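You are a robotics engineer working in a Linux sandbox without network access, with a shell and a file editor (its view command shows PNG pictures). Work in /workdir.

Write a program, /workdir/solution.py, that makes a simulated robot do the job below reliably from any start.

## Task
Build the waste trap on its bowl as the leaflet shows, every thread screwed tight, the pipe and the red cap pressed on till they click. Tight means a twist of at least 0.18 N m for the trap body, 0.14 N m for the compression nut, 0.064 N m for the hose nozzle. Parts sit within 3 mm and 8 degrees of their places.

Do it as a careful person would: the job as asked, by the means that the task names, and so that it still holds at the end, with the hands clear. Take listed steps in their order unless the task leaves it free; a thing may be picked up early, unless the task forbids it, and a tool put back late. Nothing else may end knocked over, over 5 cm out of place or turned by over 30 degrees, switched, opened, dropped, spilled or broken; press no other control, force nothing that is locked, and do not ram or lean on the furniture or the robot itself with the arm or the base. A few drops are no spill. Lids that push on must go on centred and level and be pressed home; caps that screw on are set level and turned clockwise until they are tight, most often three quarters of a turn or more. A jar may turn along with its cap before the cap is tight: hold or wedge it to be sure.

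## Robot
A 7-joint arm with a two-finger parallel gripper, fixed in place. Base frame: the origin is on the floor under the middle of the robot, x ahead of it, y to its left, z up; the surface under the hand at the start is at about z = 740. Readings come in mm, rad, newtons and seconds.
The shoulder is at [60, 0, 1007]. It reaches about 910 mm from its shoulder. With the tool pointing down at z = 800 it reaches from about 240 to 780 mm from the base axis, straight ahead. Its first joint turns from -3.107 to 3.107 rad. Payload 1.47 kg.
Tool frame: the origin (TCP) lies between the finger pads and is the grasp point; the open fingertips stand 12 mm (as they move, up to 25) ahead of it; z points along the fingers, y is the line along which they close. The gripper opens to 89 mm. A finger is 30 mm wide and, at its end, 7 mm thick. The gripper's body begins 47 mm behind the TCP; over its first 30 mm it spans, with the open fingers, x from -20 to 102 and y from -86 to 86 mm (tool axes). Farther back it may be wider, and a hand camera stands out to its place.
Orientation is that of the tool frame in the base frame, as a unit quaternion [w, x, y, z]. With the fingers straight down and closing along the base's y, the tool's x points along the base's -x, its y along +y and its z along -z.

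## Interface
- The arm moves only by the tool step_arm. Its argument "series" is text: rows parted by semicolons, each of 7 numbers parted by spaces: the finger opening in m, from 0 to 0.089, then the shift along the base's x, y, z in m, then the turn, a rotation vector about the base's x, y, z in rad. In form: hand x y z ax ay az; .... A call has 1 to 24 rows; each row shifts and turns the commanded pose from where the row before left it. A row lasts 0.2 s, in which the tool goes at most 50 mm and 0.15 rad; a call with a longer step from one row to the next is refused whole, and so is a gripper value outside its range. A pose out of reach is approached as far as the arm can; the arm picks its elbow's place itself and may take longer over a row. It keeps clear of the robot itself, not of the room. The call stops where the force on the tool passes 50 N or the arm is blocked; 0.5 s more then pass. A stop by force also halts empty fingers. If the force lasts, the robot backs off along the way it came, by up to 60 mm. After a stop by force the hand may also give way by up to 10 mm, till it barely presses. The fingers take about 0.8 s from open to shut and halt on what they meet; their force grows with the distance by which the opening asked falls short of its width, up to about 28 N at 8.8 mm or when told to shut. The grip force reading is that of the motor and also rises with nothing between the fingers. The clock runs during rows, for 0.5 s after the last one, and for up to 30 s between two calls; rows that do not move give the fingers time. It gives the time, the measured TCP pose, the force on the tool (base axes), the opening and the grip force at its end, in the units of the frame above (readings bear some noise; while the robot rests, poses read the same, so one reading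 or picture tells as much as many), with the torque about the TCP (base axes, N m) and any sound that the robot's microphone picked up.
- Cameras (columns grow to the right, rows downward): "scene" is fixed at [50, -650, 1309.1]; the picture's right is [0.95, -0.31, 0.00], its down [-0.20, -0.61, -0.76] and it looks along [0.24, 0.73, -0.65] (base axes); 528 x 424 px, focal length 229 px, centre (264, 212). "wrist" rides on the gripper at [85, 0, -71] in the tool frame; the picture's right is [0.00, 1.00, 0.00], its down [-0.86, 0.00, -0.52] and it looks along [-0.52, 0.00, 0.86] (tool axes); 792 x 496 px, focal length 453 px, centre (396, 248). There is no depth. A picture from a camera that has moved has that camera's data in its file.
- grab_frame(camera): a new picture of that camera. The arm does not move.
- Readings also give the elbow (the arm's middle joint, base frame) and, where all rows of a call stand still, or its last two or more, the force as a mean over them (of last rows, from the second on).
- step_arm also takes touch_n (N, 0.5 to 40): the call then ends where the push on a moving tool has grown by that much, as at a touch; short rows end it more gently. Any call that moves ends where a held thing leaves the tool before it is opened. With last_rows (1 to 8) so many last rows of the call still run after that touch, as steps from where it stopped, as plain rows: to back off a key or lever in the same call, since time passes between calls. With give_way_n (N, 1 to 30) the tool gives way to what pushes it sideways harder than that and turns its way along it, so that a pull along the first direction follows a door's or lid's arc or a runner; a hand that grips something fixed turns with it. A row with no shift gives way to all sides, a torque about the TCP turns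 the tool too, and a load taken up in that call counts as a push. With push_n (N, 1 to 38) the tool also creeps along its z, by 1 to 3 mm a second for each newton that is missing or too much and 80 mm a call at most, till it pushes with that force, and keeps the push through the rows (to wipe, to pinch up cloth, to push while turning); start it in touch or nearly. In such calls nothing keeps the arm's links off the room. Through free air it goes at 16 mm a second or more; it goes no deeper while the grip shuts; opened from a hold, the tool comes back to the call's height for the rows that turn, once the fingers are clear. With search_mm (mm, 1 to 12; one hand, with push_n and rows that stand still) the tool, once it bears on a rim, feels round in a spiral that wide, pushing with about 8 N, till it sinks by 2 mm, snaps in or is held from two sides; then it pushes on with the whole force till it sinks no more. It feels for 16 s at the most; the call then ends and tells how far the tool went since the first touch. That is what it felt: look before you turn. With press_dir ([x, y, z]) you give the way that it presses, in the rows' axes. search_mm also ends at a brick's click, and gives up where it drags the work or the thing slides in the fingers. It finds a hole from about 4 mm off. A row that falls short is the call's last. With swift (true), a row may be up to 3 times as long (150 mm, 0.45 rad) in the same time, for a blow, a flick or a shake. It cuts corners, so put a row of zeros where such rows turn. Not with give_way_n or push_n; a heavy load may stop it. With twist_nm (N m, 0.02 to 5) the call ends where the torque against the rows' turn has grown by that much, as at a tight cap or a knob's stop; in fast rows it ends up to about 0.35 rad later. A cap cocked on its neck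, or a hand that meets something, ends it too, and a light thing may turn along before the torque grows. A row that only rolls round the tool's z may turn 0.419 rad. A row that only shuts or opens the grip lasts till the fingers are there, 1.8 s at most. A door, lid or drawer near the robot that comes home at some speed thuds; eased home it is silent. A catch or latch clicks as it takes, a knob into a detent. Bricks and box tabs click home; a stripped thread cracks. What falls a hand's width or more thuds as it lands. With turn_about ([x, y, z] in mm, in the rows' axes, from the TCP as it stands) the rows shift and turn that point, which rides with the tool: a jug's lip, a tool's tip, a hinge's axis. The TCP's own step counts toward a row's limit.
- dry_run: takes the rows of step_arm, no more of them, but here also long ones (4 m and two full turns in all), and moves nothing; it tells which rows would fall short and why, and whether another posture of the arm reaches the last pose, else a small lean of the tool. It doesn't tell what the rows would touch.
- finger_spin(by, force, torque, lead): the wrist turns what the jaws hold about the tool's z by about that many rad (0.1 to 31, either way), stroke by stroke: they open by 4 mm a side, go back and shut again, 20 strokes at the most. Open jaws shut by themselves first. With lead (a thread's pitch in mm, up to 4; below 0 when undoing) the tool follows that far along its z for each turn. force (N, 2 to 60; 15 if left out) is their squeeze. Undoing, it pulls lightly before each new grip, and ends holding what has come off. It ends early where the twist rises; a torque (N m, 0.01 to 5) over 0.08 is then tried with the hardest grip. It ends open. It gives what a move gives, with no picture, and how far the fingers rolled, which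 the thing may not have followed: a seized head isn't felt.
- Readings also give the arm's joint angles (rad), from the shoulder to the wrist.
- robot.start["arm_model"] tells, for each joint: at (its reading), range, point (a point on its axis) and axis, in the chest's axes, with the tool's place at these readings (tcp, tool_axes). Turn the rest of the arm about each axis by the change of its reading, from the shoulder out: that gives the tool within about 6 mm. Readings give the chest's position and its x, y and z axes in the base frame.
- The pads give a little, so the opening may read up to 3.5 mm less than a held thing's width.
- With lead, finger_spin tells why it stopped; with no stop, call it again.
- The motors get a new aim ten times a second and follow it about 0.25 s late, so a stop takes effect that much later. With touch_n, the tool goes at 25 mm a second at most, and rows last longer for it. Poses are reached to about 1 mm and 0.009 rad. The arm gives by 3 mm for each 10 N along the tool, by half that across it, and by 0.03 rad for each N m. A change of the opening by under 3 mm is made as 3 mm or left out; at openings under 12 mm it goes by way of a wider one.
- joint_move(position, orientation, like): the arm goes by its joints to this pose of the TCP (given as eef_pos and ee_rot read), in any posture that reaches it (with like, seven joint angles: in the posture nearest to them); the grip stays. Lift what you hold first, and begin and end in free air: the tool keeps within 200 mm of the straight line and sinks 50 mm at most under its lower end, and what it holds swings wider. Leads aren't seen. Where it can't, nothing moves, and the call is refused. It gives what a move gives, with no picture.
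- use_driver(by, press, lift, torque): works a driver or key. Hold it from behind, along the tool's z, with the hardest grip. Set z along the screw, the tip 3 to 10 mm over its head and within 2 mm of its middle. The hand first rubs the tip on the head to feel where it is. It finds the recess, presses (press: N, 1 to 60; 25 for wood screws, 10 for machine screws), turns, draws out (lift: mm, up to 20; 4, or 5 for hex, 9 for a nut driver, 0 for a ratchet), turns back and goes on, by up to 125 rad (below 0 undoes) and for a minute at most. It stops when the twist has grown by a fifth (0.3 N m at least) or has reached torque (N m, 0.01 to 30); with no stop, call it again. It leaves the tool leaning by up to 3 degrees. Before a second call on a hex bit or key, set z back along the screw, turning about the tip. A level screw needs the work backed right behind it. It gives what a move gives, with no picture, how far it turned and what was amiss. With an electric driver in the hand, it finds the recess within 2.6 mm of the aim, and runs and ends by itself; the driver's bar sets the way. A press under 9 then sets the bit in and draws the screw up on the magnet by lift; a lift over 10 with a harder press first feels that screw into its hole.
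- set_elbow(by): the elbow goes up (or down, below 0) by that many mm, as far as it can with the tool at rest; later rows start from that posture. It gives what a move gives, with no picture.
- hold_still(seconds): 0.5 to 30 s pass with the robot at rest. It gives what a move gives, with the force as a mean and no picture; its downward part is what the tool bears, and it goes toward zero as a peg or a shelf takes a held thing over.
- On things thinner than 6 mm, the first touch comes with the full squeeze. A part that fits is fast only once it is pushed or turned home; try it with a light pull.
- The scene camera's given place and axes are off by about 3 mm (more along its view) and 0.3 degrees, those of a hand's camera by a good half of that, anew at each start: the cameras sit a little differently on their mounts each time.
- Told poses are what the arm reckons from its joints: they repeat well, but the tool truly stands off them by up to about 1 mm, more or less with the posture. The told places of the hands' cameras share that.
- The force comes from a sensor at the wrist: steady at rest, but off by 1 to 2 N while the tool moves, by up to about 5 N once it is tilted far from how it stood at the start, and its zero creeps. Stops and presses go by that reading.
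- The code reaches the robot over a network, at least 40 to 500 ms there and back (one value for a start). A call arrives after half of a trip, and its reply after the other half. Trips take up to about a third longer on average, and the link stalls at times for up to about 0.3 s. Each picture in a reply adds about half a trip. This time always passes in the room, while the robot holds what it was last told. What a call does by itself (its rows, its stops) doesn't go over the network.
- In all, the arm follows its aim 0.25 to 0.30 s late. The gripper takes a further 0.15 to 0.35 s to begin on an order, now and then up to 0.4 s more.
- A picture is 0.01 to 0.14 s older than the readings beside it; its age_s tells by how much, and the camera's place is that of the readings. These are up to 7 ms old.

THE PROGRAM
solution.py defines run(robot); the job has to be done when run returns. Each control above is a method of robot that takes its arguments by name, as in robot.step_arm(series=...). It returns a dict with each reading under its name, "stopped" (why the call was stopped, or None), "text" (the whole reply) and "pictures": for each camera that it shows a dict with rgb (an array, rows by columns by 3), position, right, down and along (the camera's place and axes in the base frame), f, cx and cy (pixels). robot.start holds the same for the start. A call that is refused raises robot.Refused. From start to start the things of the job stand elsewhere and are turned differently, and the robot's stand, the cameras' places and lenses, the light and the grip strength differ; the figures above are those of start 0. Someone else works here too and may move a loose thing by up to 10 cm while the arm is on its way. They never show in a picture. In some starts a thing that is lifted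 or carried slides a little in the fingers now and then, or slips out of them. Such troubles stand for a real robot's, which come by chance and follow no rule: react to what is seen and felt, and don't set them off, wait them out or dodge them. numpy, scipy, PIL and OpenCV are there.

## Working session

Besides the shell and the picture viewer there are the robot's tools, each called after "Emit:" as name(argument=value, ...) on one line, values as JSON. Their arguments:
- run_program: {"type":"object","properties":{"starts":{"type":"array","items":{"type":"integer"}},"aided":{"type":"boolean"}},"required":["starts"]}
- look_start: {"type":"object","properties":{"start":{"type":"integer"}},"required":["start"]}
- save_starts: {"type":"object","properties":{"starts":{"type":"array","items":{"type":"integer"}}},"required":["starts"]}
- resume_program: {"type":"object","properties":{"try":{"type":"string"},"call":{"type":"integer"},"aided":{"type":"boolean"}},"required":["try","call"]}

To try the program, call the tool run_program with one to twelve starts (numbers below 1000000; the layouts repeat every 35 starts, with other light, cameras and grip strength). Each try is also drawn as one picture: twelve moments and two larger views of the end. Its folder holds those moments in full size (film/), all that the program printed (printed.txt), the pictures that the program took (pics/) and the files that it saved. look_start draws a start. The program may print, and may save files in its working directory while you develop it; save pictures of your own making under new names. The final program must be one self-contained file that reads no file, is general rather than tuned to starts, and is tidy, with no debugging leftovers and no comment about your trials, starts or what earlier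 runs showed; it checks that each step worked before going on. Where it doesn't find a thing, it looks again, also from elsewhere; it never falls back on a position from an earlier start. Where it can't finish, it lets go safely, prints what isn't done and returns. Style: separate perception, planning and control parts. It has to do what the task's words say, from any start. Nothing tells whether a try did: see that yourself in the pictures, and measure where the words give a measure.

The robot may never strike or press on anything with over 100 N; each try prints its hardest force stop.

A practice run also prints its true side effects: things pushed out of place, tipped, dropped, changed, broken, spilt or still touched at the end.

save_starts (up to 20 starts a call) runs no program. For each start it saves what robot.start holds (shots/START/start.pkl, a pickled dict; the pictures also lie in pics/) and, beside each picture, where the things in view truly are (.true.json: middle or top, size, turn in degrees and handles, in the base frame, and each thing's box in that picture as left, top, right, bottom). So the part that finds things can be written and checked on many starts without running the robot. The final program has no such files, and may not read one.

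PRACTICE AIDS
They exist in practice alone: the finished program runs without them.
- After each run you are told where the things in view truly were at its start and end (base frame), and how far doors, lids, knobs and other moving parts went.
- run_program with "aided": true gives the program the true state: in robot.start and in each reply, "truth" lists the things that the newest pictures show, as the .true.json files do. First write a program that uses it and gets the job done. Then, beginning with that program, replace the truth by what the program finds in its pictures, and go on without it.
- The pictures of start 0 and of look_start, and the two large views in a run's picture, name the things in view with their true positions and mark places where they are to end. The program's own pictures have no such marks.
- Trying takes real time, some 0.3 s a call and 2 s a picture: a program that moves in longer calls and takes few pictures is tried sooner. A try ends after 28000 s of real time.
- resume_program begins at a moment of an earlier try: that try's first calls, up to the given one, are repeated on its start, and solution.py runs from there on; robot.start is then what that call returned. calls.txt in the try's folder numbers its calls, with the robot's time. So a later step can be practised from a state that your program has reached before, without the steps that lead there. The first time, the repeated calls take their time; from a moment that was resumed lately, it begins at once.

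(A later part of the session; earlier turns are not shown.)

Emit:
run_program(starts=[230,231,232,233,234,235,236,237,238,239,240,241])

```text
start 230: the program ran to its end; ended at 1349 s after 605 calls; force stops 0; side effects: none; picture: runs/067_start230/film.png
truly, at the start (base frame, mm): trap bowl stand middle [364.0, 359.0, 770.0], turned -133.0 degrees; sealing ring middle [173.0, 447.0, 768.0], turned -43.0 degrees; compression washer middle [100.0, 515.0, 769.0], turned -43.0 degrees; flat washer middle [596.0, 90.0, 768.0], turned -44.0 degrees; trap body middle [280.0, 492.0, 787.0], turned 1.0 degrees; compression nut middle [216.0, 688.0, 761.0], turned -173.0 degrees; inlet pipe middle [633.0, 187.0, 784.0], turned -19.0 degrees; hose nozzle middle [683.0, 27.0, 752.0], turned -144.0 degrees; blanking cap middle [533.0, 152.0, 758.0], turned 73.0 degrees; inlet parts board middle [602.0, 182.0, 759.0], turned -44.0 degrees; trap leaflet middle [649.0, 504.0, 873.0], turned -44.0 degrees
truly, at the end (base frame, mm): trap bowl stand middle [363.0, 358.0, 770.0], turned -141.0 degrees; flat washer middle [363.0, 358.0, 912.0], turned -6.0 degrees; trap body middle [371.0, 347.0, 825.0], turned -145.0 degrees; compression nut middle [363.0, 358.0, 858.0], turned 156.0 degrees; inlet pipe middle [383.0, 374.0, 875.0], turned -141.0 degrees; hose nozzle middle [415.0, 399.0, 908.0], turned 62.0 degrees; blanking cap middle [415.0, 399.0, 921.0], turned -174.0 degrees; trap parts board middle [184.0, 532.0, 754.0], turned -43.0 degrees; trap leaflet middle [649.0, 504.0, 873.0], turned -44.0 degrees; inlet parts board middle [602.0, 182.0, 759.0], turned -44.0 degrees
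trap body: it does not face as it should
The trap is built.

start 231: the program ran to its end; ended at 1128 s after 590 calls; force stops 0; side effects: none; picture: runs/067_start231/film.png
truly, at the start (base frame, mm): trap bowl stand middle [319.0, 313.0, 770.0], turned -105.0 degrees; sealing ring middle [110.0, 447.0, 768.0], turned -48.0 degrees; compression washer middle [43.0, 521.0, 769.0], turned -48.0 degrees; flat washer middle [573.0, 47.0, 768.0], turned -39.0 degrees; trap body middle [290.0, 522.0, 787.0], turned -127.0 degrees; compression nut middle [90.0, 643.0, 761.0], turned 131.0 degrees; inlet pipe middle [586.0, 154.0, 771.0], turned -111.0 degrees; hose nozzle middle [518.0, 91.0, 769.0], turned -39.0 degrees; blanking cap middle [422.0, 192.0, 746.0], turned 111.0 degrees; trap parts board middle [129.0, 531.0, 754.0], turned -48.0 degrees; trap leaflet middle [484.0, 565.0, 873.0], turned -46.0 degrees
truly, at the end (base frame, mm): trap bowl stand middle [319.0, 313.0, 770.0], turned -108.0 degrees; flat washer middle [319.0, 313.0, 912.0], turned 11.0 degrees; trap body middle [331.0, 309.0, 825.0], turned -107.0 degrees; compression nut middle [319.0, 313.0, 858.0], turned 44.0 degrees; inlet pipe middle [327.0, 336.0, 875.0], turned -110.0 degrees; hose nozzle middle [341.0, 375.0, 908.0], turned 12.0 degrees; blanking cap middle [341.0, 375.0, 921.0], turned 54.0 degrees; trap leaflet middle [484.0, 565.0, 873.0], turned -46.0 degrees; trap parts board middle [129.0, 531.0, 754.0], turned -48.0 degrees; inlet parts board middle [570.0, 139.0, 759.0], turned -39.0 degrees
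compression nut: it is no longer where it was
The trap is built.

start 232: the program ran to its end; ended at 1272 s after 606 calls; force stops 0; side effects: none; picture: runs/067_start232/film.png
truly, at the start (base frame, mm): trap bowl stand middle [354.0, 321.0, 770.0], turned -86.0 degrees; sealing ring middle [139.0, 478.0, 768.0], turned -33.0 degrees; compression washer middle [55.0, 533.0, 769.0], turned -33.0 degrees; flat washer middle [533.0, 9.0, 768.0], turned -50.0 degrees; trap body middle [261.0, 568.0, 787.0], turned -103.0 degrees; compression nut middle [166.0, 694.0, 761.0], turned -81.0 degrees; inlet pipe middle [557.0, 189.0, 771.0], turned 53.0 degrees; hose nozzle middle [585.0, 42.0, 769.0], turned -28.0 degrees; blanking cap middle [456.0, 216.0, 746.0], turned -50.0 degrees; trap parts board middle [135.0, 564.0, 754.0], turned -33.0 degrees
truly, at the end (base frame, mm): trap bowl stand middle [352.0, 321.0, 770.0], turned -95.0 degrees; flat washer middle [353.0, 321.0, 912.0], turned 3.0 degrees; trap body middle [365.0, 320.0, 825.0], turned -95.0 degrees; compression nut middle [352.0, 321.0, 858.0], turned -122.0 degrees; inlet pipe middle [355.0, 345.0, 875.0], turned -96.0 degrees; hose nozzle middle [359.0, 386.0, 908.0], turned 28.0 degrees; blanking cap middle [359.0, 386.0, 921.0], turned 16.0 degrees; trap leaflet middle [599.0, 439.0, 873.0], turned -49.0 degrees; inlet parts board middle [548.0, 99.0, 759.0], turned -50.0 degrees; trap parts board middle [135.0, 564.0, 754.0], turned -33.0 degrees
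sealing ring: it has left the fingers
trap body: it is no longer where it was
inlet pipe: the fingers missed it
The trap is built.

start 233: the program ran to its end; ended at 1609 s after 750 calls; force stops 1, the hardest at 50 N; side effects: none; picture: runs/067_start233/film.png
truly, at the start (base frame, mm): trap bowl stand middle [398.0, 427.0, 770.0], turned -158.0 degrees; sealing ring middle [150.0, 615.0, 768.0], turned -60.0 degrees; compression washer middle [101.0, 702.0, 769.0], turned -60.0 degrees; flat washer middle [600.0, 164.0, 768.0], turned -56.0 degrees; trap body middle [295.0, 694.0, 787.0], turned 81.0 degrees; compression nut middle [230.0, 810.0, 761.0], turned 139.0 degrees; inlet pipe middle [669.0, 225.0, 784.0], turned 8.0 degrees; hose nozzle middle [561.0, 222.0, 769.0], turned -56.0 degrees; blanking cap middle [618.0, 442.0, 746.0], turned -36.0 degrees; inlet parts board middle [625.0, 253.0, 759.0], turned -56.0 degrees
truly, at the end (base frame, mm): trap bowl stand middle [396.0, 429.0, 770.0], turned -159.0 degrees; flat washer middle [396.0, 429.0, 912.0], turned -21.0 degrees; trap body middle [401.0, 417.0, 825.0], turned -158.0 degrees; compression nut middle [396.0, 429.0, 858.0], turned 23.0 degrees; inlet pipe middle [419.0, 438.0, 875.0], turned -159.0 degrees; hose nozzle middle [457.0, 453.0, 908.0], turned -50.0 degrees; blanking cap middle [457.0, 453.0, 921.0], turned -79.0 degrees; inlet parts board middle [625.0, 253.0, 759.0], turned -56.0 degrees; trap leaflet middle [595.0, 712.0, 873.0], turned -46.0 degrees; trap parts board middle [186.0, 693.0, 754.0], turned -60.0 degrees
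hose nozzle: it is no longer where it was
red cap: it does not come to lie as it should
The trap is built.

start 234: the program ran to its end; ended at 1023 s after 501 calls; force stops 0; side effects: none; picture: runs/067_start234/film.png
truly, at the start (base frame, mm): trap bowl stand middle [319.0, 400.0, 770.0], turned 81.0 degrees; sealing ring middle [160.0, 588.0, 768.0], turned -42.0 degrees; compression washer middle [86.0, 655.0, 769.0], turned -42.0 degrees; flat washer middle [555.0, 177.0, 768.0], turned -42.0 degrees; trap body middle [281.0, 648.0, 787.0], turned 99.0 degrees; compression nut middle [6.0, 622.0, 758.0], turned 173.0 degrees; inlet pipe middle [649.0, 247.0, 771.0], turned -23.0 degrees; hose nozzle middle [590.0, 322.0, 769.0], turned 48.0 degrees; blanking cap middle [554.0, 349.0, 758.0], turned 65.0 degrees; trap parts board middle [170.0, 674.0, 754.0], turned -42.0 degrees
truly, at the end (base frame, mm): trap bowl stand middle [318.0, 400.0, 770.0], turned 73.0 degrees; flat washer middle [319.0, 400.0, 912.0], turned 6.0 degrees; trap body middle [306.0, 403.0, 825.0], turned 73.0 degrees; compression nut middle [318.0, 400.0, 858.0], turned 144.0 degrees; inlet pipe middle [312.0, 376.0, 875.0], turned 76.0 degrees; hose nozzle middle [302.0, 336.0, 908.0], turned 133.0 degrees; blanking cap middle [302.0, 336.0, 921.0], turned 30.0 degrees; inlet parts board middle [556.0, 269.0, 759.0], turned -42.0 degrees; trap parts board middle [170.0, 674.0, 754.0], turned -42.0 degrees; trap leaflet middle [561.0, 671.0, 873.0], turned -48.0 degrees
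The trap is built.

start 235: the program ran to its end; ended at 1483 s after 661 calls; force stops 0; side effects: none; picture: runs/067_start235/film.png
truly, at the start (base frame, mm): trap bowl stand middle [444.0, 351.0, 770.0], turned -146.0 degrees; sealing ring middle [199.0, 530.0, 768.0], turned -31.0 degrees; compression washer middle [113.0, 581.0, 769.0], turned -31.0 degrees; flat washer middle [613.0, 83.0, 768.0], turned -55.0 degrees; trap body middle [124.0, 675.0, 787.0], turned 59.0 degrees; compression nut middle [206.0, 733.0, 761.0], turned 106.0 degrees; inlet pipe middle [681.0, 80.0, 767.0], turned 162.0 degrees; hose nozzle middle [685.0, 226.0, 769.0], turned 29.0 degrees; blanking cap middle [536.0, 229.0, 758.0], turned 113.0 degrees; trap parts board middle [192.0, 616.0, 754.0], turned -31.0 degrees; inlet parts board middle [634.0, 173.0, 759.0], turned -54.0 degrees; trap leaflet middle [679.0, 536.0, 873.0], turned -40.0 degrees
truly, at the end (base frame, mm): trap bowl stand middle [443.0, 351.0, 770.0], turned -152.0 degrees; flat washer middle [443.0, 351.0, 912.0], turned -18.0 degrees; trap body middle [449.0, 339.0, 825.0], turned -154.0 degrees; compression nut middle [443.0, 351.0, 858.0], turned 63.0 degrees; inlet pipe middle [465.0, 362.0, 875.0], turned -151.0 degrees; hose nozzle middle [501.0, 382.0, 908.0], turned 98.0 degrees; blanking cap middle [501.0, 382.0, 921.0], turned 139.0 degrees; trap leaflet middle [679.0, 536.0, 873.0], turned -40.0 degrees; inlet parts board middle [634.0, 173.0, 759.0], turned -54.0 degrees
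trap body: it does not face as it should
The trap is built.

start 236: the program ran to its end; ended at 841 s after 346 calls; force stops 0; side effects: none; picture: runs/067_start236/film.png
truly, at the start (base frame, mm): trap bowl stand middle [285.0, 472.0, 770.0], turned -67.0 degrees; sealing ring middle [131.0, 596.0, 768.0], turned -35.0 degrees; compression washer middle [48.0, 652.0, 769.0], turned -35.0 degrees; flat washer middle [529.0, 217.0, 768.0], turned -42.0 degrees; trap body middle [204.0, 666.0, 787.0], turned -127.0 degrees; compression nut middle [236.0, 787.0, 759.0], turned -27.0 degrees; inlet pipe middle [433.0, 265.0, 771.0], turned 89.0 degrees; hose nozzle middle [639.0, 233.0, 757.0], turned -6.0 degrees; blanking cap middle [360.0, 256.0, 746.0], turned 175.0 degrees; trap parts board middle [129.0, 682.0, 754.0], turned -35.0 degrees
truly, at the end (base frame, mm): trap bowl stand middle [285.0, 472.0, 770.0], turned -67.0 degrees; compression washer middle [285.0, 472.0, 860.0], turned -61.0 degrees; flat washer middle [529.0, 217.0, 768.0], turned -42.0 degrees; trap body middle [297.0, 478.0, 825.0], turned -62.0 degrees; compression nut middle [310.0, 836.0, 749.0], turned -22.0 degrees; inlet pipe middle [433.0, 265.0, 771.0], turned 89.0 degrees; hose nozzle middle [639.0, 233.0, 757.0], turned -6.0 degrees; blanking cap middle [360.0, 256.0, 746.0], turned 175.0 degrees; trap parts board middle [126.0, 679.0, 754.0], turned -36.0 degrees; trap leaflet middle [537.0, 701.0, 873.0], turned -44.0 degrees
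sealing ring: it has left the fingers
compression nut: it is no longer where it was
compression nut: there is no way to grip it
compression nut: there is no way to grip it
compression nut: there is no way to grip it
compression nut: there is no way to grip it
compression nut: there is no way to grip it
compression nut: there is no way to grip it
compression nut: there is no way to grip it
compression nut: there is no way to grip it
compression nut: there is no way to grip it
Not done: compression nut, inlet pipe, hose nozzle, red cap, flat washer.

start 237: the program ran to its end; ended at 1545 s after 682 calls; force stops 0; side effects: none; picture: runs/067_start237/film.png
truly, at the start (base frame, mm): trap bowl stand middle [417.0, 386.0, 770.0], turned 115.0 degrees; sealing ring middle [244.0, 525.0, 768.0], turned -34.0 degrees; compression washer middle [161.0, 581.0, 769.0], turned -34.0 degrees; flat washer middle [621.0, 102.0, 768.0], turned -39.0 degrees; trap body middle [372.0, 569.0, 785.0], turned -4.0 degrees; compression nut middle [94.0, 538.0, 760.0], turned 136.0 degrees; inlet pipe middle [737.0, 155.0, 764.0], turned 65.0 degrees; hose nozzle middle [630.0, 227.0, 769.0], turned 35.0 degrees; blanking cap middle [472.0, 269.0, 746.0], turned -88.0 degrees; inlet parts board middle [619.0, 194.0, 759.0], turned -39.0 degrees
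truly, at the end (base frame, mm): trap bowl stand middle [416.0, 385.0, 770.0], turned 108.0 degrees; flat washer middle [415.0, 385.0, 912.0], turned 3.0 degrees; trap body middle [403.0, 381.0, 825.0], turned 105.0 degrees; compression nut middle [416.0, 385.0, 858.0], turned 97.0 degrees; inlet pipe middle [423.0, 361.0, 875.0], turned 108.0 degrees; hose nozzle middle [436.0, 322.0, 908.0], turned 103.0 degrees; blanking cap middle [436.0, 322.0, 921.0], turned 106.0 degrees; trap leaflet middle [662.0, 577.0, 873.0], turned -45.0 degrees; inlet parts board middle [619.0, 194.0, 759.0], turned -39.0 degrees; trap parts board middle [242.0, 611.0, 754.0], turned -34.0 degrees
trap body: it does not face as it should
The trap is built.

start 238: the program ran to its end; ended at 1372 s after 669 calls; force stops 0; side effects: none; picture: runs/067_start238/film.png
truly, at the start (base frame, mm): trap bowl stand middle [430.0, 470.0, 770.0], turned 154.0 degrees; flat washer middle [617.0, 133.0, 768.0], turned -42.0 degrees; trap body middle [392.0, 799.0, 767.0], turned -42.0 degrees; compression nut middle [185.0, 512.0, 758.0], turned 28.0 degrees; inlet pipe middle [774.0, 177.0, 763.0], turned 67.0 degrees; hose nozzle middle [653.0, 277.0, 769.0], turned -175.0 degrees; blanking cap middle [594.0, 424.0, 746.0], turned -7.0 degrees; trap parts board middle [250.0, 653.0, 754.0], turned -38.0 degrees; inlet parts board middle [620.0, 225.0, 759.0], turned -42.0 degrees; trap leaflet middle [648.0, 661.0, 873.0], turned -43.0 degrees
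truly, at the end (base frame, mm): trap bowl stand middle [430.0, 470.0, 770.0], turned 149.0 degrees; sealing ring middle [430.0, 471.0, 788.0], turned -57.0 degrees; flat washer middle [430.0, 470.0, 912.0], turned 0.0 degrees; trap body middle [423.0, 459.0, 825.0], turned 149.0 degrees; compression nut middle [430.0, 470.0, 858.0], turned -11.0 degrees; inlet pipe middle [452.0, 458.0, 875.0], turned 151.0 degrees; hose nozzle middle [488.0, 438.0, 908.0], turned -177.0 degrees; blanking cap middle [488.0, 438.0, 921.0], turned -126.0 degrees; trap parts board middle [250.0, 653.0, 754.0], turned -38.0 degrees; trap leaflet middle [648.0, 661.0, 873.0], turned -43.0 degrees; inlet parts board middle [620.0, 225.0, 759.0], turned -42.0 degrees
truly, parts that move: brown mailer front wall turns from 90 (shut) to 0 (open) degrees: 0 at the start, 0 to 0 on the way, 0 at the end
The trap is built.

start 239: the program ran to its end; ended at 1269 s after 539 calls; force stops 0; side effects: none; picture: runs/067_start239/film.png
truly, at the start (base frame, mm): trap bowl stand middle [309.0, 356.0, 770.0], turned -152.0 degrees; sealing ring middle [127.0, 512.0, 768.0], turned -48.0 degrees; compression washer middle [60.0, 586.0, 769.0], turned -48.0 degrees; flat washer middle [539.0, 100.0, 768.0], turned -45.0 degrees; trap body middle [284.0, 479.0, 767.0], turned 154.0 degrees; compression nut middle [100.0, 723.0, 758.0], turned 66.0 degrees; inlet pipe middle [615.0, 182.0, 779.0], turned 177.0 degrees; hose nozzle middle [626.0, 85.0, 757.0], turned -87.0 degrees; blanking cap middle [513.0, 73.0, 758.0], turned -59.0 degrees; trap leaflet middle [529.0, 602.0, 873.0], turned -45.0 degrees; inlet parts board middle [546.0, 192.0, 759.0], turned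 -45.0 degrees
truly, at the end (base frame, mm): trap bowl stand middle [308.0, 355.0, 770.0], turned -157.0 degrees; flat washer middle [308.0, 355.0, 912.0], turned -11.0 degrees; trap body middle [313.0, 343.0, 825.0], turned -157.0 degrees; compression nut middle [308.0, 355.0, 858.0], turned 16.0 degrees; inlet pipe middle [331.0, 365.0, 875.0], turned -157.0 degrees; hose nozzle middle [369.0, 381.0, 908.0], turned 2.0 degrees; blanking cap middle [369.0, 381.0, 921.0], turned -51.0 degrees; trap leaflet middle [529.0, 602.0, 873.0], turned -45.0 degrees; inlet parts board middle [546.0, 192.0, 759.0], turned -45.0 degrees; trap parts board middle [145.0, 596.0, 754.0], turned -48.0 degrees
The trap is built.

start 240: the program ran to its end; ended at 1119 s after 522 calls; force stops 0; side effects: none; picture: runs/067_start240/film.png
truly, at the start (base frame, mm): trap bowl stand middle [328.0, 487.0, 770.0], turned 63.0 degrees; sealing ring middle [111.0, 611.0, 768.0], turned -56.0 degrees; compression washer middle [56.0, 694.0, 769.0], turned -56.0 degrees; flat washer middle [547.0, 169.0, 768.0], turned -41.0 degrees; trap body middle [227.0, 652.0, 787.0], turned 27.0 degrees; compression nut middle [262.0, 780.0, 758.0], turned 43.0 degrees; inlet pipe middle [577.0, 315.0, 771.0], turned 91.0 degrees; hose nozzle middle [636.0, 165.0, 757.0], turned 132.0 degrees; blanking cap middle [485.0, 147.0, 758.0], turned 152.0 degrees; inlet parts board middle [548.0, 261.0, 759.0], turned -41.0 degrees
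truly, at the end (base frame, mm): trap bowl stand middle [327.0, 483.0, 770.0], turned 55.0 degrees; flat washer middle [327.0, 484.0, 912.0], turned -2.0 degrees; trap body middle [316.0, 491.0, 825.0], turned 56.0 degrees; compression nut middle [327.0, 483.0, 858.0], turned 37.0 degrees; inlet pipe middle [313.0, 463.0, 875.0], turned 55.0 degrees; hose nozzle middle [289.0, 429.0, 908.0], turned -128.0 degrees; blanking cap middle [289.0, 429.0, 921.0], turned 131.0 degrees; trap parts board middle [142.0, 691.0, 754.0], turned -56.0 degrees; trap leaflet middle [626.0, 616.0, 873.0], turned -44.0 degrees; inlet parts board middle [548.0, 261.0, 759.0], turned -41.0 degrees
The trap is built.

start 241: the program ran to its end; ended at 1185 s after 609 calls; force stops 0; side effects: none; picture: runs/067_start241/film.png
truly, at the start (base frame, mm): trap bowl stand middle [340.0, 394.0, 770.0], turned -121.0 degrees; sealing ring middle [147.0, 500.0, 768.0], turned -55.0 degrees; compression washer middle [90.0, 582.0, 769.0], turned -55.0 degrees; flat washer middle [535.0, 125.0, 768.0], turned -53.0 degrees; trap body middle [262.0, 546.0, 787.0], turned -31.0 degrees; compression nut middle [116.0, 691.0, 758.0], turned -3.0 degrees; inlet pipe middle [598.0, 222.0, 779.0], turned 93.0 degrees; hose nozzle middle [629.0, 142.0, 769.0], turned 159.0 degrees; blanking cap middle [391.0, 132.0, 746.0], turned -38.0 degrees; inlet parts board middle [555.0, 215.0, 759.0], turned -53.0 degrees
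truly, at the end (base frame, mm): trap bowl stand middle [338.0, 394.0, 770.0], turned -133.0 degrees; flat washer middle [338.0, 393.0, 912.0], turned -14.0 degrees; trap body middle [347.0, 385.0, 825.0], turned -134.0 degrees; compression nut middle [338.0, 394.0, 858.0], turned -58.0 degrees; inlet pipe middle [355.0, 411.0, 875.0], turned -135.0 degrees; hose nozzle middle [384.0, 441.0, 908.0], turned -161.0 degrees; blanking cap middle [384.0, 441.0, 921.0], turned 154.0 degrees; trap parts board middle [176.0, 581.0, 754.0], turned -55.0 degrees; trap leaflet middle [576.0, 591.0, 873.0], turned -47.0 degrees; inlet parts board middle [555.0, 215.0, 759.0], turned -53.0 degrees
The trap is built.
```

View /workdir/runs/067_start236/film.png

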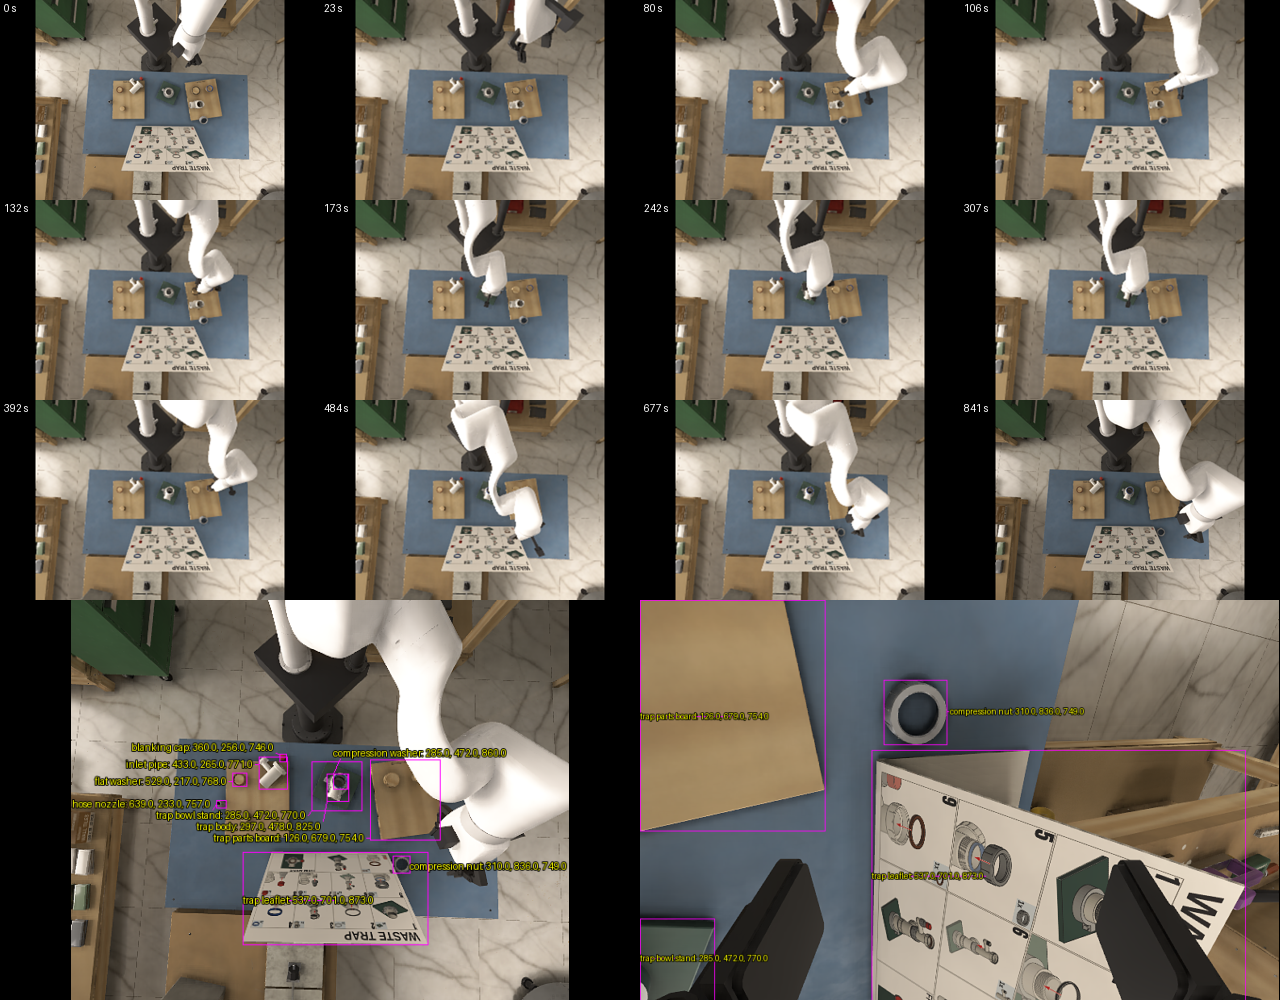

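```bash
cd /workdir && cp solution.py dev/fallback_067.py && cp -r dev/src dev/src_v10 && ls runs/067_start236 && tail -40 runs/067_start236/calls.txt | cut -c1-220; ls runs/067_start236/pics | tail -30
```

```text
calls.txt
film
film.png
pics
printed.txt
solution.py
307 693.1 s grab_frame
308 718.1 s step_arm
309 719.2 s step_arm
310 721.1 s joint_move
311 723.9 s joint_move
312 725.7 s joint_move
313 727.4 s step_arm
314 727.5 s grab_frame
315 728.7 s joint_move
316 730.7 s joint_move
317 732.0 s joint_move
318 732.9 s step_arm
319 733.1 s grab_frame
320 758.0 s step_arm
321 759.1 s step_arm
322 761.0 s joint_move
323 763.0 s joint_move
324 764.9 s joint_move
325 766.5 s step_arm
326 766.7 s grab_frame
327 768.7 s joint_move
328 770.6 s joint_move
329 772.6 s joint_move
330 774.2 s step_arm
331 774.4 s grab_frame
332 799.3 s step_arm
333 800.5 s step_arm
334 802.5 s joint_move
335 804.4 s joint_move
336 805.4 s joint_move
337 807.1 s step_arm
338 807.3 s grab_frame
339 808.5 s joint_move
340 810.7 s joint_move
341 812.6 s joint_move
342 814.3 s step_arm
343 814.5 s grab_frame
344 838.4 s step_arm
345 839.6 s step_arm
346 840.8 s joint_move
298_wrist.json
298_wrist.png
306_wrist.json
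306_wrist.png
311_wrist.json
311_wrist.png
319_wrist.json
319_wrist.png
324_wrist.json
324_wrist.png
332_wrist.json
332_wrist.png
337_wrist.json
337_wrist.png
345_wrist.json
345_wrist.png
350_wrist.json
350_wrist.png
358_wrist.json
358_wrist.png
363_wrist.json
363_wrist.png
371_wrist.json
371_wrist.png
376_wrist.json
376_wrist.png
384_wrist.json
384_wrist.png
389_wrist.json
389_wrist.png
```

```bash
cd /workdir && cat dev/src/40_plan*
```

```text
@dataclass
class Grasp:
    part: Part
    hold: Pose          # the part in the tool frame
    width: float        # the opening at which the pads meet it
    opening: float      # the opening to come and go with

    @property
    def by_wall(self):
        return self.part.by_wall(self.width)

    def tool(self, pose):
        return pose @ self.hold.inverse()


@dataclass
class Transfer:
    grasp: Grasp
    rest: Pose = None   # where the part is set down on the table; None if it goes onto the trap


def lowest_corner(R, offsets, width):
    """The height of the fingers' lowest corner over the point that they hold, which lies at offsets from their tips."""
    return -offsets @ R[2] - 15 * abs(R[2, 0]) - (width / 2 + 11) * abs(R[2, 1])


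def between_pads(offsets, points, margin):
    """How many of some points lie between the pads, for each offset of their origin from the fingertips."""
    x, _, z = np.moveaxis(offsets[:, None] + points, -1, 0)
    return np.sum((np.abs(x) < 15 + margin) & (z < margin) & (z > -34), 1)


def pinches(part, pose, outward, tilts=None, aslant=True):
    """Ways to grip a rigid part across its axis: tool poses, widths and costs.

    With tilts, the part is to be set down on the table at one of them; without, it is to go onto the trap.
    The hand is then to stand upright, unless it may be aslant.
    """
    across = np.cross(UP, pose.axis if abs(pose.axis[2]) < 0.99 else outward)
    across = unit(across - pose.axis * (across @ pose.axis))
    frames = np.column_stack([np.cross(across, pose.axis), across, pose.axis]) @ yawed(deg(np.arange(0, 360, 15)))
    drums, floor = part.shape.pieces[0].drums, pose.apply(part.shape.cloud(6))[:, 2].min()
    widest, slants = drums[:, 0].max(), deg(np.arange(-70, 71, 10) if aslant else [0])
    drums = drums[drums[:, 2] - drums[:, 1] > 9] if tilts else drums[drums[:, 0] == part.grip[0]]
    offsets = np.array(list(itertools.product(np.arange(-12, 12.1, 1.5), [0], -np.arange(1.5, 25, 1.5))))
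    found = []
    for (radius, low, high), tilt, slant in itertools.product(drums, tilts or [0], slants):
        held, lying, count = pitched(slant - tilt) @ DOWN, abs(np.sin(tilt)) > 0.5, (high - low) // 25 + 1
        wider = np.array([[side * np.sqrt(r ** 2 - radius ** 2), 0, z] for r, a, b in part.shape.pieces[0].drums if r > radius + 0.3
                          for side in (-1, 0, 1) for z in np.linspace(a, b, 6)]).reshape(-1, 3)
        turns = frames @ held
        turns = turns[(turns[:, 2, 2] < -0.3) & (np.abs(turns[:, 2, 1]) < 0.55)]
        turns = turns[np.abs(turns[:, :, 1] @ pose.R[:, 0]) > 0.9] if part.keyed and lying else turns
        for site in low + (high - low) * (np.arange(count) + 0.5) / count:
            contact = between_pads(offsets, np.outer(np.arange(low + 0.5, high) - site, held[2]), -0.7)
            free = between_pads(offsets, (wider - site * UP) @ held, 1.5) == 0
            costs = np.where(free & (contact >= 6), 0.06 * np.maximum(14 - contact, 0), np.inf) + slant ** 2 * (1 if tilts else 2)
            costs += 0.01 * np.abs(offsets[:, 0]) + 0.004 * np.abs(offsets[:, 2] + 9) + 0.004 * abs(site - part.shape.height / 2)
            if tilts:
                under = widest if lying else part.shape.height - site if tilt else site
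                drop = np.maximum(-under - lowest_corner(pitched(slant) @ DOWN, offsets, 0), 0)
                costs += np.where(drop < (0.4 * MOST_DROP if lying else MOST_DROP), 0.05 * drop, np.inf) + 0.01 * (widest - radius)
            centre = pose.p + site * pose.axis
            for R in turns:
                clear = centre[2] + lowest_corner(R, offsets, 2 * radius) > floor + 1.4
                left = np.where(clear, costs + angle_between(R[:, 2], -UP) ** 2, np.inf)
                for _ in range(5):
                    if np.isfinite(left.min()):
                        offset = offsets[left.argmin()]
                        found.append((centre - R @ (offset + fingertip(2 * radius) * UP), R, 2 * radius, left.min()))
                        left[np.linalg.norm(offsets - offset, axis=1) < 4] = np.inf
    p, R, widths, costs = map(np.array, zip(*found)) if found else np.zeros((4, 0))
    return Pose(p, R), widths, costs


def level_pinches(centre, across, width, banks=(0,)):
    """Ways to grip something with the fingers side by side, or banked to one side, and the hand at any slant."""
    across = unit(across * [1, 1, 0])
    frame = np.column_stack([np.cross(across, UP), across, UP])
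    banks, slants, flips, depths = (a.ravel() for a in np.meshgrid(banks, deg(np.arange(-60, 61, 10)), (0, np.pi), (-4, 2, 8)))
    turns = frame @ turn(np.outer(banks, X)) @ pitched(slants) @ DOWN @ yawed(flips)
    tools = Pose(centre - turns[:, :, 2] * (fingertip(width) - depths)[:, None], turns)
    return tools, np.full(len(tools), width), slants ** 2 + banks ** 2 - 0.03 * depths


def fetching_pinches(part, pose):
    """Yields ways to grip a lying part that serve only to fetch it nearer: by its two ends, or by its side branch."""
    if part.shape.height < 75:
        yield level_pinches(pose.p + pose.axis * part.shape.height / 2, pose.axis, part.shape.height)
    if part.keyed:
        piece = part.shape.pieces[-1]
        (radius, low, high), branch = max(piece.drums, key=lambda drum: drum[0]), pose @ piece.frame
        yield level_pinches(branch.p + branch.axis * (low + high) / 2, np.cross(UP, branch.axis), 2 * radius,
                            deg(np.arange(-30, 31, 10)))


def all_round(pose, tools):
    """Tool poses given in a ring's frame, repeated at every turn about its axis."""
    return Pose.stack([pose @ Pose(R=yawed(yaw)) @ tool for tool in tools for yaw in deg(np.arange(0, 360, 15))])


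def ring_grips(part, pose):
    """Ways to take a ring: by its wall with one finger inside it, or across if it is stiff enough while on its peg."""
    if part.grip and on_peg(pose):
        width = 2 * part.grip[0]
        tools = all_round(pose, [Pose((part.grip[1] + fingertip(width)) * UP, DOWN)])
        return tools, np.full(len(tools), width), np.zeros(len(tools))
    inner, outer = part.wall
    chord = np.sqrt(inner ** 2 - 15 ** 2)       # where the inner pad's corners meet the wall
    width, tools, costs = outer - chord, [], []
    ways = [(part.lean, BOSS + 0.6)] if on_peg(pose) else itertools.product(deg([0, 11, 22]), (0.6, 1.6, 2.6))
    for lean, height in ways:
        R = turn(-lean * X) @ DOWN
        tip = np.array([0, chord + 0.4, height]) - R @ [0, 0.85 - width / 2, fingertip(width)]
        tools += [Pose(tip, R), Pose(tip, R @ yawed(np.pi))]
        costs.append(0.5 * lean + 0.3 * height)
    tools = all_round(pose, tools)
    return tools, np.full(len(tools), width), np.repeat(costs, len(tools) // len(costs))


def on_peg(pose):
    return abs(pose.p[2] - TABLE - PEG) < 2.5 and pose.tilt < deg(8)


def resting_turn(grasp, tilts):
    """The rotation of a held part, but for its yaw, that has its axis at one of some tilts and the hand most upright."""
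    hold = grasp.hold
    R = pitched(min(wrap(np.array(tilts) + np.arctan2(hold.axis[0], -hold.axis[2])), key=abs)) @ DOWN @ hold.R
    return swing(R[:, 2], UP) @ R if grasp.part.ring else R


class Relief:
    """The heights of things on a grid over the table, each widened by two cells."""

    CELL, COUNT = 9.0, 280

    def __init__(self, things):
        heights = np.full((self.COUNT, self.COUNT), TABLE)
        for shape, pose in things:
            points = pose.apply(shape.cloud(6))
            np.maximum.at(heights, self.cells(points), points[:, 2])
        self.heights = ndimage.maximum_filter(heights, 5)

    def cells(self, points):
        return tuple(np.moveaxis(np.clip(points[..., :2] / self.CELL + self.COUNT / 2, 0, self.COUNT - 1).astype(int), -1, 0))

    def under(self, points):
        return self.heights[self.cells(points)]


MOST_DROP = 10.0        # how far over the table a part may be let go when the fingers reach lower than it
WALL_SQUEEZE = 5.5      # how much narrower than a ring's wall the fingers are told to shut
WALL_SLACK = 5.5        # how much wider than a ring's wall the fingers come
SLACKS = (14, 4), (8, 1)    # how much wider than a rigid part they come, and the room they need then
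STANDOFF = 50.0         # how far from a grasp the hand stops to look
HOVER = 22.0            # how far over the trap a part waits while both are measured
HEADROOM = 20.0         # how far over other things a part is carried
PITFALLS = {SPOUT: INLET, PLUG: INLET, GASKET: SPOUT}      # parts that would be lost in another, or caught round it, if they fell on it


class Planner:
    """Chooses views, routes, grasps and resting places that the arm can reach without touching anything."""

    def __init__(self, chain, world):
        self.chain, self.world = chain, world
        self.failed = []        # tool poses from which a grip or a look went wrong
        self.overrun = deg(5)   # how far past the yaw at which it was set on the trap body comes tight

    def outward(self, point):
        return heading(bearing(point - self.chain.shoulder))

    # ---- reach and clearance

    def reach(self, tools, then=()):
        """Postures for tool poses and what each costs; infinite where they, or the poses that follow, fail."""
        q, reached = self.chain.solve(tools)
        points = self.chain.forward(q)[1]
        room = self.arm_room(q)
        for later in then:
            later_q, later_reached = self.chain.solve(later, q, rounds=12)
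            reached, room = reached & later_reached, np.minimum(room, self.arm_room(later_q))
        for failed in self.failed:
            reached &= (np.linalg.norm(tools.p - failed.p, axis=1) > 70) | (np.einsum('nij,ij->n', tools.R, failed.R) < 2.85)
        strain = 0.02 * q[:, 6] ** 2 + 0.1 * q[:, 4] ** 2 + 0.5 * np.maximum(0.3 - np.abs(q[:, 5]), 0)
        strain += 5 * np.maximum(self.chain.stretch(points) - 0.95, 0) + 0.01 * np.maximum(25 - room, 0)
        return q, np.where(reached & (np.abs(q[:, 6]) < 2.75) & (room > 0), strain, np.inf)

    def arm_room(self, q):
        """The room round the forearm and the wrist, whose housing stands out along the sixth axis."""
        _, joints, axes = self.chain.forward(q)
        shares = np.linspace(0, 1, 6)[:, None]
        lines = [(joints[:, 3], joints[:, 4]), (joints[:, 4] - 40 * axes[:, 5], joints[:, 4] + 40 * axes[:, 5])]
        points = np.concatenate([a[:, None] * (1 - shares) + b[:, None] * shares for a, b in lines], 1)
        return np.minimum(clearance(points, self.world.obstacles(), 120.0) - 78, points[..., 2].min(1) - TABLE - 68)

    def hand_room(self, tools, opening, but=None, extra=()):
        """The room round the hand: to the table and the slabs under it, and to all else."""
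        world, things = self.world, self.world.obstacles(but) + list(extra)
        digits, palm = tools.apply(fingers(round(opening)).cloud(6)), tools.apply(PALM.cloud(14))
        below = [np.minimum(clearance(points, world.slabs(), 15.0), points[..., 2].min(1) - TABLE) for points in (digits, palm)]
        return np.minimum(below[0], below[1] - 8), np.minimum(clearance(digits, things, 25.0), clearance(palm, things, 30.0) - 5)

    # ---- routes

    @staticmethod
    def bulk(opening, grasp):
        """Points all over the hand and what it holds, in the tool frame."""
        load = [grasp.hold.apply(grasp.part.shape.cloud(8))] if grasp else []
        return np.vstack([fingers(round(opening)).cloud(10), PALM.cloud(20), *load])

    def raised(self, q, height, opening, grasp, back=0.0):
        """A posture over the given one with everything above a height, drawn in as far as reach demands."""
        tool = self.chain.forward(q)[0][0].backed(back)
        rise = max(height - tool.apply(self.bulk(opening, grasp))[:, 2].min(), 0)
        if rise + back < 3:
            return q
        options = tool.shifted(rise * UP - np.outer([0, 30, -40, 60, -80, 100, 150], self.outward(tool.p)))
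        postures, reached = self.chain.solve(options, q)
        return postures[reached.argmax()] if reached.any() else None

    def legs(self, start, goal):
        """Postures that split a joint move till the tool neither sags nor strays far from the straight line."""
        points = self.chain.forward(np.linspace(start, goal, 9))[0].p
        sag = points[[0, -1], 2].min() - points[:, 2].min()
        if sag < 25 and np.linalg.norm(points - np.linspace(points[0], points[-1], 9), axis=1).max() < 120:
            return [goal]
        return self.legs(start, (start + goal) / 2) + self.legs((start + goal) / 2, goal)

    def route(self, start, goal, opening, grasp):
        """Postures that lead from one posture to another over everything on the table, or None."""
        def routes():
            if flat_distance(*self.chain.forward([start, goal])[0].p) < 45:
                yield [goal]
            for extra, back in itertools.product((0, 60, 120, 200, 280), (0, 80)):
                vias = [self.raised(q, self.world.top() + 30 + extra, opening, grasp, back) for q in (start, goal)]
                if all(via is not None for via in vias):
                    yield [via for via, q in zip(vias, (start, goal)) if via is not q] + [goal]

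        for route in routes():
            ends = list(zip([start] + route, route))
            postures = np.concatenate([np.linspace(a, b, 4 + int(np.abs(b - a).max() / 0.06)) for a, b in ends])
            path = self.chain.forward(postures)[0]
            room = np.minimum(*self.hand_room(path, opening))
            if grasp:
                load = (path @ grasp.hold).apply(grasp.part.shape.cloud(8))
                room = np.minimum(room, clearance(load, self.world.obstacles() + self.world.slabs()))
            arm_room = self.arm_room(postures)
            if room.min() > min(6, room[0] - 2, room[-1] - 2) and arm_room.min() > min(-10, arm_room[0] - 5):
                return [posture for a, b in ends for posture in self.legs(a, b)]
        return None

    def way_out(self, tool, opening, grasp):
        """A short shift that takes the hand, and what it holds, to where it has more room, both round it and over it."""
        shifts = np.vstack([25 * UP, *(rise * UP + 50 * heading(deg(np.arange(0, 360, 30))) for rise in (30, 10))])
        bulk, things = tool.apply(self.bulk(opening, grasp)), self.world.obstacles(grasp and grasp.part)
        along = [clearance(bulk + share * shifts[:, None], things, 20.0) for share in (0.15, 0.3, 0.6, 1)]
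        over = [clearance(bulk + shifts[:, None] + rise * UP, things, 20.0) for rise in (25, 50, 75, 100)]
        merit = 4 * np.minimum(np.min(along, 0), 3) + along[-1] + np.mean(over, 0) + 0.1 * shifts[:, 2]
        return shifts[np.argmax(merit - self.reach(tool.shifted(shifts))[1])]

    def low_way(self, start, start_q, goal, goal_q, grasp):
        """Tool poses that carry a part low over everything, well inside the table's edges and past its pitfall, or None."""
        world, part = self.world, grasp.part
< truncated lines 266-327 >
...[:, None] + second[2] + 2 * np.maximum(deg(42) - angle_between(rays[:, None], rays), 0)
        best = np.unravel_index(pairs.argmin(), pairs.shape)
        return [(tools[k], q[k]) for (tools, q, _), k in zip((first, second), best)] if np.isfinite(pairs.min()) else []

    # ---- grasps

    def sound_grasps(self, part, pose, tools, widths, slack, margin):
        """For each tool pose, what gripping the part there costs; infinite if it can't be done."""
        cost = self.reach(tools.backed(STANDOFF), (tools, tools.shifted(40 * UP)))[1]
        for width in np.unique(widths):
            for opening, back, own in ((width, 0, -0.3), (width + slack, 0, 1.5), (width + slack, 18, 1.5),
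                                       (width + slack, STANDOFF, 4)):
                some = np.flatnonzero((widths == width) & np.isfinite(cost))
                if not len(some):
                    break
                at = tools[some].backed(back)
                points = at.apply(np.vstack([fingers(round(opening + 1)).cloud(6), PALM.cloud(14)]))
                if part.ring and on_peg(pose):
                    good = clearance(points, self.world.covers(part), 10.0) > margin
                elif part.ring:
                    below, beside = self.hand_room(at, opening, part)
                    good = (below > -1) & (beside > -0.5)
                    cost[some] += 0.05 * (np.maximum(8 - beside, 0) + np.maximum(4 - below, 0))
                else:
                    good = clearance(points, [(part.shape, pose)], 5.0) > own
                    below, beside = self.hand_room(at[good], opening, part)
                    good[good] = (below > 1.2) & (beside > margin)
                cost[some[~good]] = np.inf
        return cost

    def grasps(self, part, pose, tools, widths, costs):
        """Yields sound grasps out of those given, the cheap ones and those with more room first."""
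        order = np.argsort(costs)
        for slack, margin in [(WALL_SLACK, 1.5)] if part.by_wall(widths.max(initial=0)) else SLACKS:
            seen = set()
            for first in range(0, len(order), 100):
                some = np.array([k for k in order[first:first + 100] if tools.R[k].round(2).tobytes() not in seen])
                if not len(some):
                    continue
                total = costs[some] + self.sound_grasps(part, pose, tools[some], widths[some], slack, margin)
                for k in some[np.argsort(total)][:np.isfinite(total).sum()]:
                    if tools.R[k].round(2).tobytes() not in seen:
                        seen.add(tools.R[k].round(2).tobytes())
                        yield Grasp(part, tools[k].inverse() @ pose, widths[k], widths[k] + slack)

    def over_seat(self, grasp):
        """The best pose in which to set a held part on the trap, at its seat's height, or None.

        The camera has to have the trap in view. The pipe may go in at another yaw, since it can be turned afterwards.
        """
        part, seat = grasp.part, self.world.seat(grasp.part)
        _, down, along = CAMERA.local(grasp.hold.apply(-(HOVER + 10) * UP))
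        if abs(down) > 0.5 * along:
            return None
        yaws = np.array([part.lead_in + self.overrun]) if part is TRAP else deg(np.arange(-180, 180, 15))
        poses = seat @ Pose(np.zeros((len(yaws), 3)), yawed(yaws))
        tools = grasp.tool(poses)
        cost = self.reach(tools.shifted((part.mouth + HOVER) * UP), [tools])[1]
        room = self.hand_room(tools.shifted((part.mouth + 7 if part.ring else 3 * part.clicks) * UP), grasp.opening, part)[1]
        cost += np.where(room > (-10 if grasp.by_wall else 0.5), 0.03 * np.maximum(10 - room, 0), np.inf)
        cost += (0.2 * (yaws != 0) + 0.05 * np.abs(yaws)) * part.keyed
        return poses[cost.argmin()] if np.isfinite(cost.min()) else None

    def from_above(self, part, opening, pose, height, roll=0.0, across=None):
        """The best tool pose straight over a part on the trap, with the fingertips at a height over its foot, or None.

        It leaves room to turn the part clockwise by a roll, and has the fingers across a direction if it can.
        """
        tools = Pose(np.tile(pose.p + (height + fingertip(opening)) * UP, (24, 1)), yawed(deg(np.arange(0, 360, 15))) @ DOWN)
        own = [(Shape(*part.shape.pieces[1:]), pose)] if part.keyed else []
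        room = np.minimum(self.hand_room(tools, opening, part, own)[1], 12)
        q, cost = self.reach(tools.backed(STANDOFF), [tools])
        cost += 0.05 * (room.max() - room) + np.where(np.abs(q[:, 6] + roll) < 2.75, 0, np.inf)
        cost += 0 if across is None else 0.5 * (tools.R[:, :, 0] @ across) ** 2
        for share in (1 / 3, 2 / 3, 1):
            cost += 0.1 * (12 - clearance(Pose(tools.p, yawed(-share * roll) @ tools.R).apply(PALM.cloud(14)), self.world.leaflet, 12.0))
        return tools[cost.argmin()] if np.isfinite(cost.min()) else None

    def above_floor(self, grasp, pose):
        """A part's pose, raised as far as the fingers need to stay off the table."""
        below = self.hand_room(Pose.stack([grasp.tool(pose)]), grasp.opening, grasp.part)[0][0]
        return pose if grasp.part.ring else pose.shifted(max(1.2 - below, 0) * UP)

    def free_roll(self, tool, q, grasp, limit):
        """The range of the last joint over which the hand can turn without touching anything."""
        rolls = np.linspace(-limit, limit, 59)
        tools = Pose(np.tile(tool.p - grasp.part.thread * UP, (len(rolls), 1)), yawed(q[6] - rolls) @ tool.R)
        palms = tools.apply(PALM.cloud(14))
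        barred = rolls[clearance(palms, self.world.obstacles(grasp.part)) < 12]
        return max([-limit, *barred[barred < q[6]] + 0.1]), min([limit, *barred[barred > q[6]] - 0.1])

    def rate_places(self, part, points):
        """How good places are to grip a part at (roomy, easy to reach, far from edges), and whether it can be set down there."""
        world, inside = self.world, inside_by(self.world.outline, points)
        level = np.minimum(inside - 25, world.from_slab_edges(points))
        room = clearance(points[:, None] + np.outer([10, 40, 80], UP), world.obstacles(part), 200.0)
        merit = np.minimum(room, 120) + np.minimum(level, part.shape.radius + 30)
        merit += 0.3 * (np.minimum(inside, 180) + np.minimum(flat_distance(points, world.stand.p), 230))
        need = np.minimum(part.shape.radius + 15, 45)
        return merit - 0.25 * np.abs(flat_distance(points, self.chain.shoulder) - 510), (level > need - 10) & (room > need)

    def spots(self, part, origin):
        """Places to set a part down; first the good ones that are near an origin and the trap."""
        radii, angles = (a.ravel() for a in np.meshgrid(np.arange(380, 641, 20), deg(np.arange(-70, 131, 2))))
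        points = self.chain.shoulder * [1, 1, 0] + radii[:, None] * heading(angles)
        points[:, 2] = self.world.floor(points)
        merit, fit = self.rate_places(part, points)
        merit = np.where(fit, merit - 0.06 * (flat_distance(points, self.world.stand.p) + flat_distance(points, origin)), -np.inf)
        found = []
        while np.isfinite(merit.max()) and len(found) < 12:
            found.append(points[merit.argmax()])
            merit[flat_distance(points, found[-1]) < 40] = -np.inf
        return np.array(found).reshape(-1, 3)

    def resting_place(self, grasp, R, spots):
        """The best pose in which to set a held part down, at some yaw of a rotation, or None."""
        world, shape = self.world, grasp.part.shape
        R = yawed(deg(np.arange(0, 360, 20))) @ R
        ranks, R = np.repeat(np.arange(len(spots)), len(R)), np.tile(R, (len(spots), 1, 1))
        poses = Pose(spots[ranks] - (R @ shape.middle) * [1, 1, 0] - np.min(R[:, 2] @ shape.cloud(8).T, 1)[:, None] * UP, R)
        points = poses.apply(shape.cloud(8))
        feet = points[:, points[0, :, 2] < points[0, :, 2].min() + SLAB + 1] if len(points) else points
        good = np.all((world.floor(feet) == spots[ranks, 2:]) & (world.from_slab_edges(feet) > 4), 1)
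        good &= clearance(points, world.obstacles(grasp.part), 10.0) > 8
        if not good.any():
            return None
        poses, tools = poses[good], grasp.tool(poses[good])
        cost = self.reach(tools.shifted(30 * UP), (tools, tools.backed(STANDOFF)))[1]
        cost += 0.03 * ranks[good] + 0.6 * np.sum(poses.axis * self.outward(poses.p), 1)
        for k in np.argsort(cost)[:np.isfinite(cost).sum()]:
            drop = max(world.floor(poses.p[k]) - tools[k].apply(fingers(round(grasp.opening)).cloud(6))[:, 2].min(), 0)
            below, beside = self.hand_room(tools[[k]].shifted(drop * UP), grasp.opening, grasp.part)
            if beside > 8 and below > -1 and drop < MOST_DROP + 1:
                return poses[k]
        return None

    def approachable(self, grasp, pose, start):
        """Whether a route leads from a posture to the standoff of a grasp."""
        q = self.chain.solve(Pose.stack([grasp.tool(pose).backed(STANDOFF)]))[0][0]
        return self.route(start, q, grasp.opening, None) is not None

    def way_up(self, grasp, pose):
        """The shift by which to take a part up: along its peg, aslant out from under the trap, or else straight up."""
        part, tool = grasp.part, grasp.tool(pose)
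        if part is INLET and pose.tilt < deg(20):
            return 40 * pose.axis
        bulk, points = tool.apply(self.bulk(grasp.width, grasp)), pose.apply(part.shape.cloud(8))
        if np.min(points[:, 2] - self.world.floor(points)) > 4 or clearance(bulk + 25 * UP, self.world.tower()) > 12:
            return 25 * UP
        return self.way_out(tool, grasp.width, grasp)

    def goes_low(self, grasp, pose, rest):
        """Whether a part can be carried to a resting place without being raised high."""
        ends = Pose.stack([grasp.tool(pose).shifted(self.way_up(grasp, pose)), grasp.tool(rest).shifted(30 * UP)])
        q = self.chain.solve(ends)[0]
        return self.low_way(ends[0], q[0], ends[1], q[1], grasp) is not None

    def transfer(self, part, pose, start):
        """What to do next with a loose part: onto the trap if that can be done, else a step toward it. None if neither."""
        spots, high = self.spots(part, pose.p), []
        for grasp, R in self.moves(part, pose):
            end = self.over_seat(grasp) if R is None else self.resting_place(grasp, R, spots)
            if end is not None and self.approachable(grasp, pose, start):
                if R is None or self.goes_low(grasp, pose, end):
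                    return Transfer(grasp, None if R is None else end)
                high.append(Transfer(grasp, end))
                if len(high) == 12:
                    break
        return high[0] if high else None

    def moves(self, part, pose):
        """Yields grasps, each with the rotation in which to set the part down, or None to take it to the trap.

        The best is to take it there with the hand upright, if need be after standing it up. Then come taking it
        there aslant, laying it on its side, and merely fetching it nearer.
        """
        def moved(tilts, aslant):
            ways = ring_grips(part, pose) if part.ring else pinches(part, pose, self.outward(pose.p), tilts, aslant)
            for grasp in itertools.islice(self.grasps(part, pose, *ways), 40):
                yield grasp, tilts and resting_turn(grasp, tilts)

        if part is not INLET:
            yield from moved(None, False)
            yield from moved([0], True)
        if part.aslant:
            yield from moved(None, True)
        if not part.ring:
            yield from moved([part.laid, -part.laid], True)
            yield from moved([np.pi], True) if pose.axis[2] < -0.9 else ()
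            for ways in fetching_pinches(part, pose) if abs(pose.axis[2]) < 0.3 else ():
                yield from ((grasp, pose.R) for grasp in self.grasps(part, pose, *ways))

    # ---- shoves

    def slides(self, part, pose):
        """Shifts by which a part can slide over the table or down off a slab, the one to the best place first."""
        world, points, things = self.world, pose.apply(part.shape.cloud(6)), self.world.obstacles(part)
        if np.min(points[:, 2] - world.floor(points)) > 4:
            return []
        shifts = np.concatenate([length * heading(deg(np.arange(0, 360, 20))) for length in (35, 60, 85)])
        swept = np.concatenate([points + share * shifts[:, None] for share in np.linspace(0.1, 1, 10)], 1)
        free = clearance(swept, things) > min(clearance(points, things), 2) - 1
        free &= np.min(swept[..., 2] - world.floor(swept.reshape(-1, 3)).reshape(swept.shape[:2]), 1) > -5
        places = np.append(pose.apply(part.shape.middle)[:2], points[:, 2].min()) + np.vstack([shifts, np.zeros(3)])
        merit = self.rate_places(part, places)[0]
        free &= (merit[:-1] > merit[-1] + 5) & (inside_by(world.outline, places[:-1]) > 40)
        return shifts[free][np.argsort(-merit[:-1][free])]

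    def shove(self, part, pose, start):
        """How to slide a part that can't be gripped where it lies: a pose for the shut fingers, and their shift. None if there is none.

        The fingertips go down to the floor behind it, or inside a ring.
        """
        points = pose.apply(part.shape.cloud(4))
        foot = np.append(pose.apply(part.shape.middle)[:2], points[:, 2].min() + 1)
        yaws, slants, leads = (a.ravel() for a in np.meshgrid(deg(np.arange(0, 360, 30)), deg(np.arange(-45, 46, 15)),
                                                              np.arange(-part.shape.radius - 20, 12, 4)))
        for shift in self.slides(part, pose):
            way, turns = unit(shift), yawed(bearing(shift) + yaws) @ pitched(slants) @ DOWN
            corners = np.outer(-15 * np.sign(turns[:, 2, 0].round(2)), X) + fingertip(0) * UP
            tools = Pose(foot + np.outer(leads, way) - np.einsum('nij,nj->ni', turns, corners), turns)
            gaps = [fingers(0).distance(at.inverse().apply(points)).min(1) for at in (tools, tools.backed(8), tools.shifted(7 * way))]
            some = np.flatnonzero((gaps[0] > 2.5) & (gaps[1] > 2.5) & (gaps[2] < 0))
            if not len(some):
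                continue
            tools = tools[some]
            stations = [tools, tools.backed(18), tools.shifted(shift / 2), tools.shifted(shift), tools.shifted(shift).backed(STANDOFF)]
            q, cost = self.reach(tools.backed(STANDOFF), stations)
            cost += slants[some] ** 2 + 0.5 * np.abs(np.cos(yaws[some])) * (leads[some] < -10)
            for at in stations:
                below, beside = self.hand_room(at, 0, part)
                cost += np.where((below > 0) & (beside > 1), 0.03 * np.maximum(8 - beside, 0), np.inf)
            for k in np.argsort(cost)[:min(np.isfinite(cost).sum(), 3)]:
                if self.route(start, q[k], 0, None) is not None:
                    return tools[k], shift
        return None
```

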